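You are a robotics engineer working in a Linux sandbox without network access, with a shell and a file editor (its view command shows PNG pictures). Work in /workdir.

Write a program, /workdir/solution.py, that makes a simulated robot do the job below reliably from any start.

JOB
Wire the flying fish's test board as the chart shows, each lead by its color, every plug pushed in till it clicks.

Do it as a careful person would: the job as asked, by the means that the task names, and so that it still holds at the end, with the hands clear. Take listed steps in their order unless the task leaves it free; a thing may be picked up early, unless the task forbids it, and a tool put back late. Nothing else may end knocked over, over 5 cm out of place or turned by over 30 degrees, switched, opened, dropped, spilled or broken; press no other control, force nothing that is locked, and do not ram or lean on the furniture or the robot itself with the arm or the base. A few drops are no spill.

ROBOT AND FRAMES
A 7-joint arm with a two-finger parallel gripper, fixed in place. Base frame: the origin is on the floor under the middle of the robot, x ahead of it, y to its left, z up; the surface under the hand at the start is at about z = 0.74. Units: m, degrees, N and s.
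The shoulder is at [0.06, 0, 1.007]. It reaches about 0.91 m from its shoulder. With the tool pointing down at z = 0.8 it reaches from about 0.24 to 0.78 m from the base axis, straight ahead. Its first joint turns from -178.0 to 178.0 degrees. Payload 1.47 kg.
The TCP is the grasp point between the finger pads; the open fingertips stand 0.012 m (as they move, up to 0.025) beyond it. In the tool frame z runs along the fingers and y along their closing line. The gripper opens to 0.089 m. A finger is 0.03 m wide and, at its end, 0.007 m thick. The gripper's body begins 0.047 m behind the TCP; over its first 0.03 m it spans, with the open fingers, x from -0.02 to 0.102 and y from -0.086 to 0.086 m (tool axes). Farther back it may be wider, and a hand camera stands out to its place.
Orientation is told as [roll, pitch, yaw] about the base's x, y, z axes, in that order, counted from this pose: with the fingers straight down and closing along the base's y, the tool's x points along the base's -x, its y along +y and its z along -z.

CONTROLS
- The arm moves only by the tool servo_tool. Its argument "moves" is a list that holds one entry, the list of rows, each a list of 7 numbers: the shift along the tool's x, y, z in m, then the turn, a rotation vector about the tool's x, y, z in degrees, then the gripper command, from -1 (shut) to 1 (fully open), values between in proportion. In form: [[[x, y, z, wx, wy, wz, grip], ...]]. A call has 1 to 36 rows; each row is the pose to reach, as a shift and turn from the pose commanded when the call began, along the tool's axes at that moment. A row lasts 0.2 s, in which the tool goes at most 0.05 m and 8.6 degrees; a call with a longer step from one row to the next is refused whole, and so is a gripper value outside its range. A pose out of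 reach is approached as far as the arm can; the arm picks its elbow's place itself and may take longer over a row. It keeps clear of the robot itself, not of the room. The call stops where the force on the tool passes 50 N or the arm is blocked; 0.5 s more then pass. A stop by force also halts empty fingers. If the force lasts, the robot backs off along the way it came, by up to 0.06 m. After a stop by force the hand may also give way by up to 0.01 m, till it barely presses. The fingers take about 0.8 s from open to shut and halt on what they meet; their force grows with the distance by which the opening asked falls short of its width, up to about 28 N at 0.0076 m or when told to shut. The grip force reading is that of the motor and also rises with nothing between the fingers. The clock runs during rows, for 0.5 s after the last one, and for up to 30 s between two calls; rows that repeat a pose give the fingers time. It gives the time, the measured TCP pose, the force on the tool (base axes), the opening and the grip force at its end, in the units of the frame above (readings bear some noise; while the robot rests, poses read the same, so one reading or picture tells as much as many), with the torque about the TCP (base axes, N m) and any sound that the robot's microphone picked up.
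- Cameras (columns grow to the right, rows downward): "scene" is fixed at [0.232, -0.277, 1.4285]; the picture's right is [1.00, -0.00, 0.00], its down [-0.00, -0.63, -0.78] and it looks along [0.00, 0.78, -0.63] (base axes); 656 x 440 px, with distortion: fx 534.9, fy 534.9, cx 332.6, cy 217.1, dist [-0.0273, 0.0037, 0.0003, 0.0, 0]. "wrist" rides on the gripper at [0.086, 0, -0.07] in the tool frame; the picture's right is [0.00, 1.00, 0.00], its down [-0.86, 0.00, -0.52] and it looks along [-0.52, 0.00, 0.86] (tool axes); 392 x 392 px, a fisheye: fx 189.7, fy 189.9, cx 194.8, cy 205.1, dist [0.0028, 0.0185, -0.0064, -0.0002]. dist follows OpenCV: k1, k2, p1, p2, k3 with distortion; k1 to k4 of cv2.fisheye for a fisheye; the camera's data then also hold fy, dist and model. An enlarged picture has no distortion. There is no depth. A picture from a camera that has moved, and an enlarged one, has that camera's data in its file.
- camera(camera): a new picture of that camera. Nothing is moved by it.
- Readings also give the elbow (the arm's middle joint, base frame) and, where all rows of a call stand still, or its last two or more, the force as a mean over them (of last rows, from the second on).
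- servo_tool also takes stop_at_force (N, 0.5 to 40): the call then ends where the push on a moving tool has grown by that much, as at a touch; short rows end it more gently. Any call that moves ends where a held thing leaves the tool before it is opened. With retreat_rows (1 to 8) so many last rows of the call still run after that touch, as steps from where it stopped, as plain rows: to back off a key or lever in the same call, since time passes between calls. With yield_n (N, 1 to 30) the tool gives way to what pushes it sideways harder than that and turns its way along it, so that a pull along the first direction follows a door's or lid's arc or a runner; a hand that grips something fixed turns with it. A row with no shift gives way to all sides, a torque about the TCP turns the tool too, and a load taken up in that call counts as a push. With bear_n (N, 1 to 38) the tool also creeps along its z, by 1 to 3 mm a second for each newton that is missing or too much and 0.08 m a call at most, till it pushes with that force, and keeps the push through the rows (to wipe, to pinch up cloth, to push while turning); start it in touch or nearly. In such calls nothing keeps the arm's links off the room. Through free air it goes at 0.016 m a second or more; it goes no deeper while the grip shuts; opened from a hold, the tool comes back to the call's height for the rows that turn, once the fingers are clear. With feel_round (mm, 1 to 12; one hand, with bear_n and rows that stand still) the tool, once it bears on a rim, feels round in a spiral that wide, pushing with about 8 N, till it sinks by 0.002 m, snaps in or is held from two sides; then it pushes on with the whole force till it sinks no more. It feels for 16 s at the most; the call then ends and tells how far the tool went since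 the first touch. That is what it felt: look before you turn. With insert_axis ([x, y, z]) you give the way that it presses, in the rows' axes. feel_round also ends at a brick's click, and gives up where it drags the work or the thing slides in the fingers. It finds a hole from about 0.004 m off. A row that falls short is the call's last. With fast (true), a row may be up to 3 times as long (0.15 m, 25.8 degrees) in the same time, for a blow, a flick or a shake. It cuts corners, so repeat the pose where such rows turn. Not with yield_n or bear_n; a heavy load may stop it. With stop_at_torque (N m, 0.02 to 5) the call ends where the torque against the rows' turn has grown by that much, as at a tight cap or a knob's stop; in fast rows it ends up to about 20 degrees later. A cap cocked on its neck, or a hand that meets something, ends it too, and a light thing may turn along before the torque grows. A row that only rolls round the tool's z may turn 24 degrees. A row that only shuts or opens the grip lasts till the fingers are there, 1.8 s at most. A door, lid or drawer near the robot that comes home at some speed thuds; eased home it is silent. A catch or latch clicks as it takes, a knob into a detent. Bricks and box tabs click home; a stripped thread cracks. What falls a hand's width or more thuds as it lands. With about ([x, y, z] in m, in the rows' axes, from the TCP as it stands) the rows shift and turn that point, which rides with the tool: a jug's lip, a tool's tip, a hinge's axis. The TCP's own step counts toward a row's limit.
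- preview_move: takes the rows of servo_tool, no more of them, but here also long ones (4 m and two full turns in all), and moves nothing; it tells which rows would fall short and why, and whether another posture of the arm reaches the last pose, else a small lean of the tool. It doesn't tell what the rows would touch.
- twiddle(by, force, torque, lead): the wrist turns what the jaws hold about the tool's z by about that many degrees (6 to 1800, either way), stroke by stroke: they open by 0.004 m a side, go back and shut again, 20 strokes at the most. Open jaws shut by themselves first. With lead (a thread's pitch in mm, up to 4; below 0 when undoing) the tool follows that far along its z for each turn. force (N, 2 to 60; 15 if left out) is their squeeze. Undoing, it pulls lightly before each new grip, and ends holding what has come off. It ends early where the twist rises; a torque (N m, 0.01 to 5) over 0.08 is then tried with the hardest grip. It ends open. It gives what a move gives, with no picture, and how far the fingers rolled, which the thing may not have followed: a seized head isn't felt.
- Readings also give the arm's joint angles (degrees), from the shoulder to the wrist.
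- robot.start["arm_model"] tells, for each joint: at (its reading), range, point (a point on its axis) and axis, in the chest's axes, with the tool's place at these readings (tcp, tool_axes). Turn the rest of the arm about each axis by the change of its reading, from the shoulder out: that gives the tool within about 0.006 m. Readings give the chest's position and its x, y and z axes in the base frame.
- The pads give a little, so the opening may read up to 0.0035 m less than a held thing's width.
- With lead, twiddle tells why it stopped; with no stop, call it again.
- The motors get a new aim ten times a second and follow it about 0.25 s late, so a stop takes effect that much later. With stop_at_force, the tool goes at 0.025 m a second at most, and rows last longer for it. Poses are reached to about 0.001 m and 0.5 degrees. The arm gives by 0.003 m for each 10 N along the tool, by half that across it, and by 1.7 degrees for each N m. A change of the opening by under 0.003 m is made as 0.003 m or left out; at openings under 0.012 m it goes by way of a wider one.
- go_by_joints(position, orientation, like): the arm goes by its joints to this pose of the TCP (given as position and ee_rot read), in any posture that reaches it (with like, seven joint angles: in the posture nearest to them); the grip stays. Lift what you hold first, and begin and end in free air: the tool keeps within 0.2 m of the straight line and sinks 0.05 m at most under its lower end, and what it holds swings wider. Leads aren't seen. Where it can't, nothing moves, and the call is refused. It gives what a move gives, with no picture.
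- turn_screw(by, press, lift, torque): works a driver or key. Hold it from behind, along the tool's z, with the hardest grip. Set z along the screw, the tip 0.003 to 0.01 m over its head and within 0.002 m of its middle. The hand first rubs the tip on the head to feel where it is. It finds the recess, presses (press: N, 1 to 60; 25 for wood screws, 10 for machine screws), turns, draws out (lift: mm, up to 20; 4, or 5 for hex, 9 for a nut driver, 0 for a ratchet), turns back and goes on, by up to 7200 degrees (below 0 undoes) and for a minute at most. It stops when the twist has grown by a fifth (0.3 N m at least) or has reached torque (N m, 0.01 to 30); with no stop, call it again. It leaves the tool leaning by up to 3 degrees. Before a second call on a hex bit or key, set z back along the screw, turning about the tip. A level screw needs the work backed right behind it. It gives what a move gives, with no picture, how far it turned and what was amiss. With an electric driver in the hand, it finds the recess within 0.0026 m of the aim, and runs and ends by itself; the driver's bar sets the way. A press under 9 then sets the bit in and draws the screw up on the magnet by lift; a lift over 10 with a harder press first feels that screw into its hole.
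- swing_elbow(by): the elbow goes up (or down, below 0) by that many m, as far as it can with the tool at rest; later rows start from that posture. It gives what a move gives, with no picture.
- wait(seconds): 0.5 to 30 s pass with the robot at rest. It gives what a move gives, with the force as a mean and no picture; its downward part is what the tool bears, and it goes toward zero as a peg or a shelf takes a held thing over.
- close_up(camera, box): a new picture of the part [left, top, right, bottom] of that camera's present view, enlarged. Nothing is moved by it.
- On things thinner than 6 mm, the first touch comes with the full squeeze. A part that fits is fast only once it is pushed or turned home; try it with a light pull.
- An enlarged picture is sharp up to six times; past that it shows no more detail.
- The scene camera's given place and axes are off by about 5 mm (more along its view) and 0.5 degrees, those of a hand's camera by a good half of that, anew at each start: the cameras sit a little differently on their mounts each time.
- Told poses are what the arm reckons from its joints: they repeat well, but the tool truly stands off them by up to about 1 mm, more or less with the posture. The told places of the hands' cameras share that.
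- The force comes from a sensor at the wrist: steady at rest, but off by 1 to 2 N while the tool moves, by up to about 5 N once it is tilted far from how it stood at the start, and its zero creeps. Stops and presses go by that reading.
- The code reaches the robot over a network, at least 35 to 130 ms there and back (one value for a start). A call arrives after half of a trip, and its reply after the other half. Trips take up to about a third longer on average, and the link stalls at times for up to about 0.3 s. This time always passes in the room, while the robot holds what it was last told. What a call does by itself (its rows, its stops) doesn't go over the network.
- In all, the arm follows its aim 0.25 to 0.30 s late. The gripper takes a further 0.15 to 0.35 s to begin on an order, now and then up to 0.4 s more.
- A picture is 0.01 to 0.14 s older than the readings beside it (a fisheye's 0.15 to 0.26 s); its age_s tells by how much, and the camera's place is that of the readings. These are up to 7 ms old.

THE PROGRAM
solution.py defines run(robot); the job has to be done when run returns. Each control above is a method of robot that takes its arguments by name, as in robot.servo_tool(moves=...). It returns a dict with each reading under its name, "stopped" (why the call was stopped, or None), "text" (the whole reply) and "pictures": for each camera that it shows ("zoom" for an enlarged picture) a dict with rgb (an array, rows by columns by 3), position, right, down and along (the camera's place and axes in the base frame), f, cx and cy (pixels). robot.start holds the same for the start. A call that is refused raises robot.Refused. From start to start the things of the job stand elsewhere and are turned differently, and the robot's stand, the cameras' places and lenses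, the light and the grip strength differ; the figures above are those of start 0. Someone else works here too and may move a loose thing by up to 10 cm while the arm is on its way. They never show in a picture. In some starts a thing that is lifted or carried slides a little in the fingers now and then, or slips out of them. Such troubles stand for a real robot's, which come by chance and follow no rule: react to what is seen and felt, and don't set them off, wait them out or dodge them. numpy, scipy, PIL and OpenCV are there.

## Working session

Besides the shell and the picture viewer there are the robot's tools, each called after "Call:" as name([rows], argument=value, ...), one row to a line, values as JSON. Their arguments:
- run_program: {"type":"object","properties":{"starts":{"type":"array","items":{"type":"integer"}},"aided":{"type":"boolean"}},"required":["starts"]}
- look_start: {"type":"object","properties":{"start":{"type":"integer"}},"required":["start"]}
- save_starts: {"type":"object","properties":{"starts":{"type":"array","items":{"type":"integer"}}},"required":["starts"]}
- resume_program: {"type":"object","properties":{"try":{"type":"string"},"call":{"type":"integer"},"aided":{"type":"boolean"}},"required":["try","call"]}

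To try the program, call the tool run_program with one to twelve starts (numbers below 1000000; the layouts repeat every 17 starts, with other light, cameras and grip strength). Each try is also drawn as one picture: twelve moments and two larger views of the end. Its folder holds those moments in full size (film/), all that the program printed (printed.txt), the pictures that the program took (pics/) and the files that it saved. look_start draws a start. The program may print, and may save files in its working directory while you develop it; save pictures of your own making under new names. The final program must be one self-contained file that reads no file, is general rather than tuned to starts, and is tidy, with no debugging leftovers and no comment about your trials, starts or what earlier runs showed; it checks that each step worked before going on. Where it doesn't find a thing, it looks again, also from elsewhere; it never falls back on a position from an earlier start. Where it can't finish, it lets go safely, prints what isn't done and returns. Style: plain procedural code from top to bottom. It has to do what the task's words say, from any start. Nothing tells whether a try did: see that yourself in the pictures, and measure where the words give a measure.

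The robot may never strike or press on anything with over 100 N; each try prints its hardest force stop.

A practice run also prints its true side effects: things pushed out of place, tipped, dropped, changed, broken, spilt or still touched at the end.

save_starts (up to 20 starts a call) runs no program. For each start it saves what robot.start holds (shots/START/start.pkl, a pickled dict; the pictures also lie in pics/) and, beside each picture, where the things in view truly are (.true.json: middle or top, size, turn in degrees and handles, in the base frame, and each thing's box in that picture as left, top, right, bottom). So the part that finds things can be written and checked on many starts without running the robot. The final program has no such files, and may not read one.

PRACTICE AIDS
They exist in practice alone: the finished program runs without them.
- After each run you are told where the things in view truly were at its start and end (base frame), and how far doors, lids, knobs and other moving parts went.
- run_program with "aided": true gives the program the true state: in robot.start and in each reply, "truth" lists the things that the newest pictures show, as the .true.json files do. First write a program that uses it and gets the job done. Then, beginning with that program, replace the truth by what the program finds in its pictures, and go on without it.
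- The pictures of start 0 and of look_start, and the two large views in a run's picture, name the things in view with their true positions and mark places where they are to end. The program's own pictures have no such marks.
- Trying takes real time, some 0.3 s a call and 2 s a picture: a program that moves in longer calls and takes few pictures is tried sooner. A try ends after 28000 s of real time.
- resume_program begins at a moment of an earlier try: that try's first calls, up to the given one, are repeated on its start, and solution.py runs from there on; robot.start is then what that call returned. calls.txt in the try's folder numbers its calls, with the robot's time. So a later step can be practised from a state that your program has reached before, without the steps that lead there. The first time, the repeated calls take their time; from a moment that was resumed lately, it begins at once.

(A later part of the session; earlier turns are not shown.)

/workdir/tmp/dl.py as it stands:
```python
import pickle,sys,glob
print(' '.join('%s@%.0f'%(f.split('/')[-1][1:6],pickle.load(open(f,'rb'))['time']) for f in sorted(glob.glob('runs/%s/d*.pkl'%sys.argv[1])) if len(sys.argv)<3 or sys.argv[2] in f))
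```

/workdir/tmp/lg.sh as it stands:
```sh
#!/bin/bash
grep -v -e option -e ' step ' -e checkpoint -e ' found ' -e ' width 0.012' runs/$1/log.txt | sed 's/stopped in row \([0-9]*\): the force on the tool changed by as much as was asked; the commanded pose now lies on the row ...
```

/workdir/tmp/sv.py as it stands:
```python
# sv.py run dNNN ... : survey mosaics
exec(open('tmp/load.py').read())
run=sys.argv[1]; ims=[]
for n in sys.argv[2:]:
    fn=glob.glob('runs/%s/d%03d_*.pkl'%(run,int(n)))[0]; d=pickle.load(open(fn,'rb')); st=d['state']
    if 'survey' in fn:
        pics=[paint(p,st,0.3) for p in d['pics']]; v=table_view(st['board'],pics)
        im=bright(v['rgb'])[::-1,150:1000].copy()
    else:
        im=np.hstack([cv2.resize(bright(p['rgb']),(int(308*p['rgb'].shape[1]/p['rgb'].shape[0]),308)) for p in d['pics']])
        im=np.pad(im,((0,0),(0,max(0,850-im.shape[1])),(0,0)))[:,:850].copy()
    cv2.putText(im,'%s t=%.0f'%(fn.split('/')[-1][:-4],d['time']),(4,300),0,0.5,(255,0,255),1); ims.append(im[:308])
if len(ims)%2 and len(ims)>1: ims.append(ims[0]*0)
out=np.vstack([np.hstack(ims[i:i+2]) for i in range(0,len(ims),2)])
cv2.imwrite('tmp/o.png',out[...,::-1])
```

```bash
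cd /workdir && tmp/lg.sh 022_start65 150 | grep -v -e swung -e ' down ' | sed 's/err \[.*\]//' | cut -c1-130; python3 tmp/sv.py 022_start65 $(python3 tmp/dl.py 022_start65 survey | tr ' ' '\n' | cut -c1-3 | sed 's/^0*//' | tr '\n' ' ')
```

```text
c714 EDGE red 47
c714 drag red [0.0135 -0.2121] to [0.3700 -0.0900] {opening:0.0180, length:0.0360, cost:0.0057} 47
c720 pinched 0.0019
c735 TAKE red SWITCH IN 5.8
c739 fit red [0.3030 -0.0471 0.0057] [-0.962 0.2738 -0.0165] [0.5277 0.3129] 
c739 plan {risk:0, yaw:-15.9, lean:[-10 0 0], opening:0.0220, flat:True, off:[0 0 0]}
c744 width 0.0133 [-0.4 0.700 0.5]
c751 in hand [21.1 0.4166 22.8] tip 0.5580 edges 0.6563 gap -0.917 
c770 CLICK SWITCH IN [-0.1925 0.756 -0.0615]
c780 TAKE red BATTERY 35.0
c784 fit red [0.2175 -0.1295 0.0083] [0.5007 -0.864 -0.0539] [0.5031 0.3165]  tilt 88
c784 plan {risk:98.3, yaw:-239.9, lean:[0 0 0], opening:0.0250, flat:False, off:[-0 0.0015 -0]}
c784 drag red [0.1098 -0.1243] to [-0.0400 -0.1800] {opening:0.0180, length:0.0800, cost:1.074} 83
c791 pinched 0.0022
c793 haul stopped TOUCH4 [2.1 -0.4 0.2] 0.0022 [0.0597 -0.0274 -0.0171]
c794 haul stopped TOUCH2 [3.8 -0.4 0.6] 0.0022 [0.0573 -0.0268 -0.0165]
c797 SHORT [-0.0042 0.0014 -0.0016] 0.1 [42.8 18.1 17.2 121.6 -7.2 41.5 -76.5]
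c805 TAKE red BATTERY 35.0
c809 fit red [0.1977 -0.1138 0.0063] [0.6586 -0.6488 -0.3810] filled 0.833 [0.4045 0.2796]  tilt 65
c809 plan {risk:199.9, yaw:-224.6, lean:[0 -22.4 0], opening:0.0195, flat:False, off:[0 -0.0012 0]}
c809 drag red [0.1276 -0.1262] to [-0.0100 -0.1800] {opening:0.0180, length:0.0440, cost:2.0} 80
c815 pinched 0.0022
c817 haul stopped TOUCH3 [2.7 0.1 0.4] 0.0022 [0.0573 -0.0245 -0.0183]
c818 haul stopped TOUCH2 [3.9 -0.4 0.4] 0.0022 [0.0561 -0.0238 -0.0164]
c828 socket POD True -0.0035 0.3543 1.
c838 socket SWITCH OUT True -0.0031 0.3782 0.811
c838 socket POD True -0.0036 0.2938 1.
c838 TAKE red BATTERY 35.0
c842 not seen
c848 socket POD True -0.0035 0.3586 1.
c859 socket POD True -0.0038 0.2435 1.
c859 TAKE red BATTERY 35.0
c863 not seen
c869 socket POD True -0.0033 0.3653 1.
c879 socket POD True -0.0037 0.2871 1.
c879 TAKE red BATTERY 35.0
c883 fit red [0.1866 -0.0912 0.0076] [0.978 0.0207 -0.2089] filled 0.6033 [0.4491 0.3075]  tilt 77
c883 plan {risk:272.0, yaw:-178.8, lean:[0 -12.1 0], opening:0.0225, flat:False, off:[0 0.0027 0]}
c883 drag red [0.1206 -0.1350] to [-0.0300 -0.1800] {opening:0.0180, length:0.0520, cost:0.905} 83
c890 pinched 0.0022
c892 haul stopped TOUCH3 [2.9 -0.1 0.3] 0.0022 [0.0610 -0.0328 -0.0187]
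c893 haul stopped TOUCH3 [2.9 0 0.1] 0.0022 [0.0563 -0.0285 -0.0153]
c894 HEARD pop
c895 haul stopped TOUCH4 [2.4 1.900 -0.1] 0.0022 [0.0486 -0.0219 0.0108]
c896 haul stopped TOUCH2 [3.4 2.6 0.3] 0.0022 [0.0447 -0.0163 0.0106]
c897 haul stopped TOUCH2 [3.7 2.5 0] 0.0022 [0.0426 -0.0117 0.0109]
c898 haul stopped TOUCH2 [4.5 2.5 0.2] 0.0022 [0.0413 -0.0100 0.0107]
c902 CLING [2.2 0.700 -1.400] [0.0082 -0.1537 0.1139]
c910 socket POD True -0.0010 0.1818 0
c910 TAKE red BATTERY 0.4385
c914 fit red [0.0443 -0.1632 0.0058] [0.992 -0.1231 -0.0191] [0.5662 0.3213] 
c914 plan {risk:0, yaw:-187.1, lean:[0 0 0], opening:0.0220, flat:True, off:[0 0 0]}
c923 in hand [21.0 0.3623 19.7] tip 0.5174 edges 0.6493 gap 0.2797 
c937 CLICK BATTERY [-0.0687 0.2646 0.1242]
c947 TAKE yellow POD 35.0
c951 fit yellow [0.1961 -0.0862 0.0075] [0.960 -0.2473 -0.1307] [0.4834 0.3160]  tilt 79
c951 plan {risk:21.6, yaw:-194.4, lean:[0 0 0], opening:0.0195, flat:True, off:[0.0357 -0.0013 0.0047]}
c951 drag yellow [0.1247 -0.1099] to [0.0500 -0.1200] {opening:0.0180, length:0.0480, cost:0.0787} 83
c958 pinched 0.0019
c971 TAKE yellow POD 12.5
c975 fit yellow [0.1289 -0.0836 0.0048] [0.976 0.2187 -0.0040] filled 0.958 [0.4876 0.3115] 
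c975 plan {risk:13.3, yaw:-167.4, lean:[0 0 0], opening:0.0220, flat:True, off:[-0.0080 -0 -0]}
c975 drag yellow [0.0643 -0.1312] to [-0.0100 -0.1800] {opening:0.0180, length:0.0560, cost:0.1200} 81
c981 pinched 0.0019
c994 TAKE yellow POD 35.0
c998 fit yellow [0.0793 -0.1183 0.0048] [0.850 0.5245 -0.0416] filled 0.976 [0.4489 0.3003] 
c998 plan {risk:49.0, yaw:-148.3, lean:[0 0 0], opening:0.0195, flat:True, off:[-0.0160 0.0013 -0.0007]}
c998 drag yellow [0.0498 -0.1726] to [-0.0300 -0.1800] {opening:0.0180, length:0.0360, cost:0.0057} 81
c1004 pinched 0.0022
c1017TAKE yellow POD 0
c1021 fit yellow [0.0753 -0.1549 0.0042] [0.983 0.1802 -0.0325] [0.4861 0.3002] 
c1021 plan {risk:0, yaw:-169.6, lean:[0 0 0], opening:0.0220, flat:True, off:[0 0 0]}
c1030 in hand [20.5 0.6808 20.3] tip 0.1166 edges 0.6018 gap -0.4651 
c1045 CLICK POD [-0.0191 -0.4235 -0.3326]
```

View /workdir/tmp/o.png

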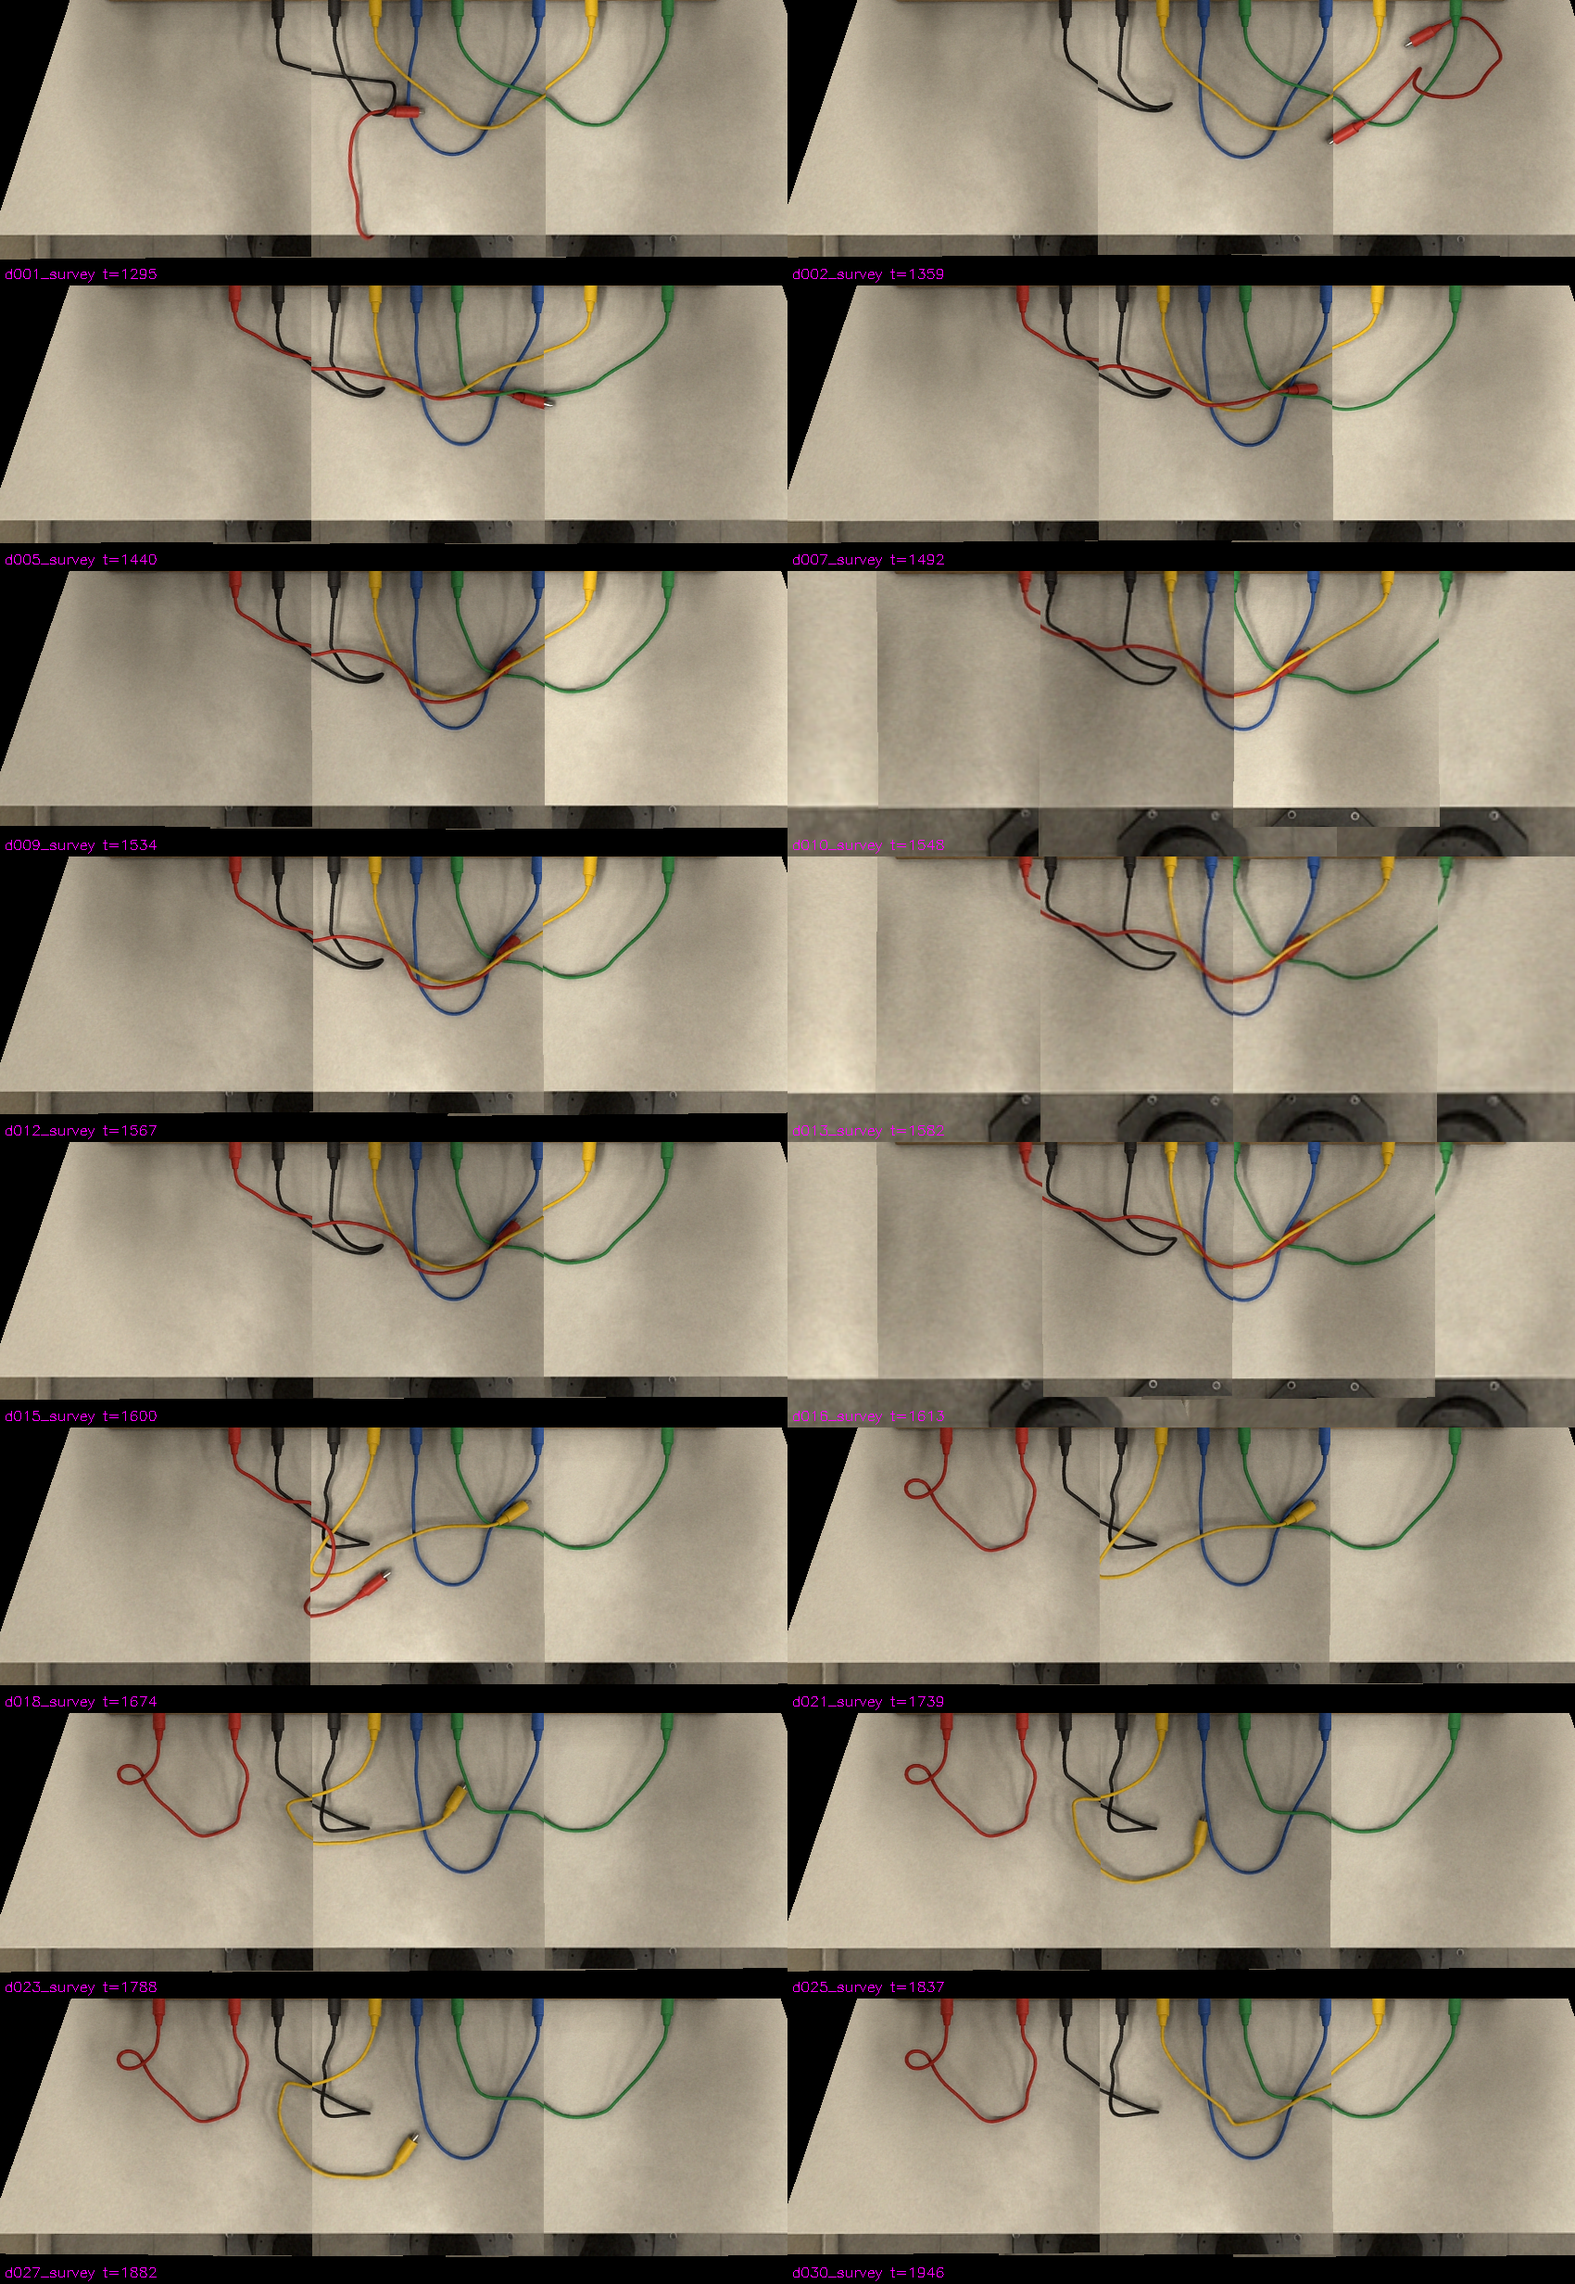

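```bash
cd /workdir && ls && cat build.sh && wc -l src/*.py && ls runs | tail -8
```

```text
__pycache__
build.sh
exp.py
lib0.py
mont.py
pics
runs
shots
solution.py
src
src_v1
src_v2
src_v3
start0
tmp
#!/bin/bash
# build.sh [checkpoint.pkl [experiment.py]] : development build;  build.sh final : without the debug lines
cd /workdir
if [ "$1" = final ]; then cat src/[a-y]_*.py | grep -v '#D$' > solution.py
else cat src/[a-z]_*.py > solution.py
python3 -c "
import sys
print('RESUME =', repr(open(sys.argv[1],'rb').read()) if len(sys.argv)>1 and sys.argv[1]!='-' else None)" $1 >> solution.py
[ -n "$2" ] && cat $2 >> solution.py
fi
python3 -m py_compile solution.py
   72 src/a_base.py
   58 src/b_rough.py
  104 src/c_arm.py
   45 src/d_cal.py
  153 src/e_see.py
  173 src/f_look.py
  159 src/g_pick.py
  144 src/h_plug.py
  106 src/i_drag.py
  157 src/j_run.py
   40 src/z_debug.py
 1211 total
019_start47
019_start49
019_start52
019_start60
019_start65
020_start65
021_start65
022_start65
```

```bash
cd /workdir && cat src/a_base.py src/b_rough.py src/c_arm.py src/d_cal.py
```

```text
import cv2
import numpy as np
from scipy import ndimage
from scipy.optimize import least_squares, minimize
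from scipy.spatial.transform import Rotation

CHART = [("red", "BATTERY", "SWITCH IN"), ("black", "SWITCH OUT", "RECEIVER PWR"), ("yellow", "RECEIVER 1", "POD"),
         ("blue", "RECEIVER 2", "TAIL"), ("green", "RECEIVER 3", "LAMP")]
LEADS = {colour: set(sockets) for colour, *sockets in CHART}

# The board, in its own frame: s runs along it from the PWR socket, d is the depth behind the front faces, h the
# height over the table.
SOCKETS = {"BATTERY": -0.195, "SWITCH IN": -0.121, "SWITCH OUT": -0.079, "RECEIVER PWR": 0.0, "RECEIVER 1": 0.04,
           "RECEIVER 2": 0.08, "RECEIVER 3": 0.12, "TAIL": 0.2, "POD": 0.275, "LAMP": 0.35}
SOCKET_HEIGHT = 0.034
MODULE_HEIGHT, MODULE_DEPTH = 0.062, 0.058
# Each module: its span in s, and its log brightness and blueness against the table.
MODULES = [(-0.222, -0.167, -0.75, 0.9), (-0.14, -0.06, -0.65, 0.05), (-0.023, 0.143, -1.4, 0.0),
           (0.173, 0.227, 0.1, 0.0), (0.248, 0.302, 0.1, 0.0), (0.323, 0.377, 0.1, 0.0)]
BASE_SPAN, BASE_FRONT, BASE_HEIGHT = (-0.25, 0.405), -0.01, 0.012
UP = np.array([0.0, 0.0, 1.0])


def heading(angle):
    """The level unit vector at this angle (degrees)."""
    return np.array([np.cos(np.radians(angle)), np.sin(np.radians(angle)), 0.0])


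def wrap(angle):
    return (angle + 180.0) % 360.0 - 180.0


def project(pic, points):
    """Pixels of base frame points; points behind the camera land outside the picture."""
    rel = np.atleast_2d(points) - pic["position"]
    x, y, z = rel @ pic["right"], rel @ pic["down"], rel @ pic["along"]
    if pic.get("model") == "fisheye":
        radius = np.maximum(np.hypot(x, y), 1e-9)
        theta = np.arctan2(radius, z)
        scale = theta * (1 + sum(k * theta ** (2 * i + 2) for i, k in enumerate(pic["dist"]))) / radius
        scale = np.where(theta < 1.05, scale, 1e4)
    else:
        scale = 1 / np.maximum(z, 1e-4)
        if "dist" in pic:
            r2 = np.minimum((x * x + y * y) * scale ** 2, 2.0)
            scale = scale * (1 + pic["dist"][0] * r2 + pic["dist"][1] * r2 * r2)
    return np.stack([pic["cx"] + pic["f"] * x * scale, pic["cy"] + pic.get("fy", pic["f"]) * y * scale], -1)


def sample(pic, points, image=None):
    """The picture's values at base frame points (any leading shape), NaN where it doesn't show them."""
    image = pic["rgb"] if image is None else image
    grid = points.reshape(-1, points.shape[-2], 3) if points.ndim > 1 else points.reshape(1, 1, 3)
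    uv = np.clip(project(pic, grid.reshape(-1, 3)), -10, 1e4).astype(np.float32).reshape(*grid.shape[:2], 2)
    out = cv2.remap(image.astype(np.float32), uv[..., 0], uv[..., 1], cv2.INTER_LINEAR,
                    borderMode=cv2.BORDER_CONSTANT, borderValue=(np.nan,) * 4)
    return out.reshape(points.shape[:-1] + image.shape[2:])


def plane(origin, across, downward, columns, rows):
    """A grid of points: rows by columns by 3."""
    return origin + np.arange(columns)[None, :, None] * across + np.arange(rows)[:, None, None] * downward


def board_point(board, s, d, h):
    s, d, h = (np.asarray(v, float)[..., None] for v in (s, d, h))
    return board["origin"] + s * heading(board["angle"]) + d * heading(board["angle"] + 90) + h * UP


def board_coords(board, point):
    rel = np.asarray(point) - board["origin"]
    return rel @ heading(board["angle"]), rel @ heading(board["angle"] + 90), rel @ UP


def board_pattern():
    """Sample places on and around the board (s, d, h) with the brightness and blueness expected there."""
    rows = []
    for left, right, bright, blue in MODULES:
        for s in np.linspace(left + 0.008, right - 0.008, int((right - left) / 0.018) + 1):
            rows += [(s, d, MODULE_HEIGHT, bright, blue) for d in (0.012, 0.046)]
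            rows.append((s, 0.0, 0.022, bright, blue))
    for s in np.arange(-0.24, 0.4, 0.03):
        rows += [(s, BASE_FRONT + 0.002, BASE_HEIGHT, -0.4, -0.7), (s, -0.03, 0.0, 0.0, 0.0)]
    for s in (BASE_SPAN[0] - 0.03, BASE_SPAN[1] + 0.03):
        rows += [(s, d, 0.0, 0.0, 0.0) for d in (-0.02, 0.0, 0.02)]
    return np.array(rows)


def board_features(pic):
    logs = np.log(cv2.GaussianBlur(pic["rgb"].astype(np.float32), (0, 0), 1.0) + 5)
    return np.dstack([logs.mean(2), logs[..., 2] - logs[..., 0]])


def find_board(pic, table, near=None):
    """The board's rough pose in one picture (anywhere, or near an earlier find), and its likeness (0 to 1)."""
    feature, pattern = board_features(pic), board_pattern()
    wanted = pattern[:, 3:] - pattern[:, 3:].mean(0)
    wanted = (wanted / np.sqrt((wanted ** 2).sum(0))).astype(np.float32)
    if near is None:
        middle, cell, reach, angles = np.zeros(2), 0.0125, 68, np.arange(-180, 180, 4)
    else:
        middle, cell, reach, angles = near["origin"][:2], 0.004, 12, near["angle"] + np.arange(-4, 5)
    size, margin = 2 * reach + 1, int(0.46 / cell)
    corner, full = middle - (reach + margin) * cell, size + 2 * margin
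    maps = {h: sample(pic, plane(np.append(corner, table + h), cell * heading(0), cell * heading(90), full, full),
                      feature) for h in set(pattern[:, 2])}
    for values in maps.values():
        values[np.isnan(values[..., 0])] = np.median(feature, (0, 1))
    best = (-1.0, 0.0, 0.0, 0.0)
    for angle in angles:
        offsets = board_point({"origin": np.zeros(3), "angle": angle}, *pattern[:, :3].T)
        cells = np.round(offsets[:, :2] / cell).astype(int) + margin
        stack = np.array([maps[h][j:j + size, i:i + size] for (i, j), h in zip(cells, pattern[:, 2])])
        stack -= stack.mean(0)
        score = (np.einsum("njic,nc->jic", stack, wanted) / np.sqrt((stack * stack).sum(0) + 1.0)).mean(2)
        j, i = np.unravel_index(score.argmax(), score.shape)
        best = max(best, (score[j, i], middle[0] + (i - reach) * cell, middle[1] + (j - reach) * cell, angle))

    def mismatch(x):
        points = board_point({"origin": np.array([x[0], x[1], table]), "angle": x[2]}, *pattern[:, :3].T)
        values = sample(pic, points, feature)
        if np.isnan(values[:, 0]).mean() > 0.5:
            return 0.0
        values = np.nan_to_num(values - np.nanmean(values, 0))
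        return -((values * wanted).sum(0) / np.sqrt((values ** 2).sum(0) + 1.0)).mean()

    start = np.array(best[1:])
    simplex = np.vstack([start, start + np.diag([cell / 2, cell / 2, 1.0])])
    fit = minimize(mismatch, start, method="Nelder-Mead", options={"initial_simplex": simplex, "maxiter": 150})
    return {"origin": np.array([fit.x[0], fit.x[1], table]), "angle": fit.x[2]}, -fit.fun


FINGERS_DOWN = np.diag([-1.0, 1.0, -1.0])
SHOULDER = np.array([0.06, 0.0, 1.007])
FULL_OPENING = 0.089
CAMERA_PLACE = np.array([0.086, 0.0, -0.07])
TIP = 0.025         # how far the nearly shut fingertips stand beyond the TCP


def tool_axes(reading):
    return Rotation.from_euler("xyz", reading["ee_rot"], degrees=True).as_matrix() @ FINGERS_DOWN


def upright(yaw, lean=(0.0, 0.0, 0.0)):
    """Tool axes with the fingers down at this yaw, then leant by a rotation vector (degrees) in these axes."""
    return (Rotation.from_euler("z", yaw, degrees=True).as_matrix() @ FINGERS_DOWN
            @ Rotation.from_rotvec(lean, degrees=True).as_matrix())


def bearing(point):
    return np.degrees(np.arctan2(point[1] - SHOULDER[1], point[0] - SHOULDER[0]))


def wrist_yaw(reading):
    """The tool's yaw, counted on through the wrist's whole range rather than wrapped."""
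    middle = bearing(reading["position"]) - 180 - reading["joint angles"][6]
    return middle + wrap(reading["ee_rot"][2] - middle)


def yaw_in_range(yaw, point, spare=12.0):
    """The yaw nearest to this one (or a full turn from it) that the wrist reaches at this place."""
    middle = bearing(point) - 180
    return middle + float(np.clip(wrap(yaw - middle), spare - 180, 180 - spare))


def is_at(reading, place, yaw):
    return np.linalg.norm(np.subtract(reading["position"], place)) < 0.004 and abs(wrist_yaw(reading) - yaw) < 2


def servo(robot, state, rows, **options):
    grip = -1.0 if state["opening"] <= 0 else 2 * state["opening"] / FULL_OPENING - 1
    state["now"] = robot.servo_tool(moves=[[[float(v) for v in row] + [grip] for row in rows]], **options)
    return state["now"]


def set_opening(robot, state, opening):
    state["opening"] = opening
    return servo(robot, state, [[0.0] * 6])


def raise_elbow(robot, state):
    """Brings the elbow back up where it has strayed to one side. Tells whether it moved."""
    elbow = np.array(state["now"]["elbow"])
    if abs((elbow - SHOULDER) @ heading(bearing(state["now"]["position"]) + 90)) > 0.055:
        state["now"] = robot.swing_elbow(by=0.2)
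        log("   swung", state["now"]["joint angles"], state["now"]["elbow"] - elbow)  #D
    return np.linalg.norm(state["now"]["elbow"] - elbow) > 0.01


def move(robot, state, target, yaw, lean=(0.0, 0.0, 0.0), speed=0.2, turn=40.0, **options):
    """Takes the TCP straight to the target, in as many calls as it needs; gives the last reply."""
    for _ in range(40):
        now = state["now"]
        axes, start = tool_axes(now), wrist_yaw(now)
        shift = axes.T @ (np.asarray(target) - now["position"])
        leaning = Rotation.from_matrix(upright(start).T @ axes).as_rotvec(degrees=True)
        angle = np.hypot(yaw - start, np.linalg.norm(lean - leaning))
        count = int(np.ceil(max(np.linalg.norm(shift) / (0.2 * speed), angle / (0.2 * turn), 1)))
        rows = []
        for part in np.arange(1, min(count, 20) + 1) / count:
            pose = upright(start + part * (yaw - start), leaning + part * (lean - leaning))
            rows.append([*(part * shift), *Rotation.from_matrix(axes.T @ pose).as_rotvec(degrees=True)])
        reply = servo(robot, state, rows + rows[-1:] * (count <= 20) * (1 if options else 2), **options)
        if reply["stopped"]:
            break
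        swung = not options and raise_elbow(robot, state)
        log("   SHORT", np.subtract(reply["position"], target), wrist_yaw(reply) - yaw, reply["joint angles"]) if count <= 20 and not is_at(reply, target, yaw) else None  #D
        if is_at(reply, target, yaw) or is_at(reply, now["position"], start) and not swung:
            break
    return state["now"]


def haul(robot, state, target, yaw, lean=(0.0, 0.0, 0.0)):
    """Moves with a lead in the fingers, through brief snags but not against a taut cable. Tells whether it arrived."""
    for _ in range(6):
        start, width = state["now"], state["now"]["grip_width"]
        reply = move(robot, state, target, yaw, lean, speed=0.05, turn=25.0, stop_at_force=state["pull"])
        log("   haul stopped", reply["stopped"], reply["ft_force"], reply["grip_width"], np.subtract(reply["position"], target)) if reply["stopped"] else None  #D
        headway = np.linalg.norm(np.subtract(reply["position"], start["position"])) > 0.004
        if not reply["stopped"] or not headway or reply["grip_width"] < width - 0.003:
            break
    return np.linalg.norm(np.subtract(reply["position"], target)) < 0.005


def camera_over(point, yaw):
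    """Where the TCP stands when the wrist camera is at this point."""
    return point - upright(yaw) @ CAMERA_PLACE


def corrected(pic, error):
    """The picture with its camera's place and axes put right by the mounting error (shift, rotation vector)."""
    axes = np.column_stack([pic["right"], pic["down"], pic["along"]])
    right, down, along = (axes @ Rotation.from_rotvec(error[3:]).as_matrix()).T
    return dict(pic, position=pic["position"] + axes @ error[:3], right=right, down=down, along=along)


def find_ring(pic, board, s, reach):
    """The pixel of the socket's middle, looked for within reach of its expected place, or None."""
    cell, half = 0.0004, 28
    span = half + int(reach / cell)
    across, downward = cell * heading(board["angle"]), -cell * UP
    corner = board_point(board, s, 0.0, SOCKET_HEIGHT) - span * (across + downward)
    face = sample(pic, plane(corner, across, downward, 2 * span + 1, 2 * span + 1)).mean(2)
    if np.isnan(face).any():
        return None
    radius = np.hypot(*np.mgrid[-half:half + 1, -half:half + 1]) * cell
    hole, ring, ground = (0.0, 1.0, 0.1) if s < MODULES[3][0] else (0.0, 0.5, 1.0)
    drawn = np.where(radius < 0.0034, hole, np.where(radius < 0.009, ring, ground)).astype(np.float32)
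    score = cv2.matchTemplate(face, cv2.GaussianBlur(drawn, (0, 0), 2.0), cv2.TM_CCOEFF_NORMED)
    j, i = np.unravel_index(score.argmax(), score.shape)
    if score[j, i] < 0.85 or min(i, j) == 0 or max(i, j) == len(score) - 1:
        return None
    di, dj = (0.5 * (a - c) / (a - 2 * b + c) for a, b, c in (score[j, i - 1:i + 2], score[j - 1:j + 2, i]))
    return project(pic, corner + (i + di + half) * across + (j + dj + half) * downward)[0]


def fit_board(pics, board):
    """The board's pose and the wrist camera's mounting error that best explain the sockets seen in these pictures.

    Also gives the names of the sockets that were seen where the fit puts them."""
    names, places = list(SOCKETS), np.array(list(SOCKETS.values()))
    table = board["origin"][2]
    x = np.r_[board["origin"][:2], board["angle"], np.zeros(6)]

    def posed(x):
        return {"origin": np.array([x[0], x[1], table]), "angle": x[2]}

    def misses(x, seen):
        return np.array([project(corrected(pic, x[3:]), board_point(posed(x), places[k], 0.0, SOCKET_HEIGHT))[0] - uv
                         for pic, k, uv in seen]).reshape(-1, 2)

    for reach in (0.016, 0.008, 0.003):
        seen = [(pic, k, find_ring(corrected(pic, x[3:]), posed(x), s, reach))
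                for pic in pics for k, s in enumerate(places)]
        seen = [entry for entry in seen if entry[2] is not None]
        x = least_squares(lambda x: np.r_[misses(x, seen).ravel(), x[3:6] / 0.015, x[6:] / 0.02], x, loss="soft_l1",
                          f_scale=0.5, x_scale=[1e-3, 1e-3, 0.1] + [1e-3] * 6).x
    fitting = [names[k] for (_, k, _), miss in zip(seen, misses(x, seen)) if np.hypot(*miss) < 1.0]
    return posed(x), x[3:], fitting
```

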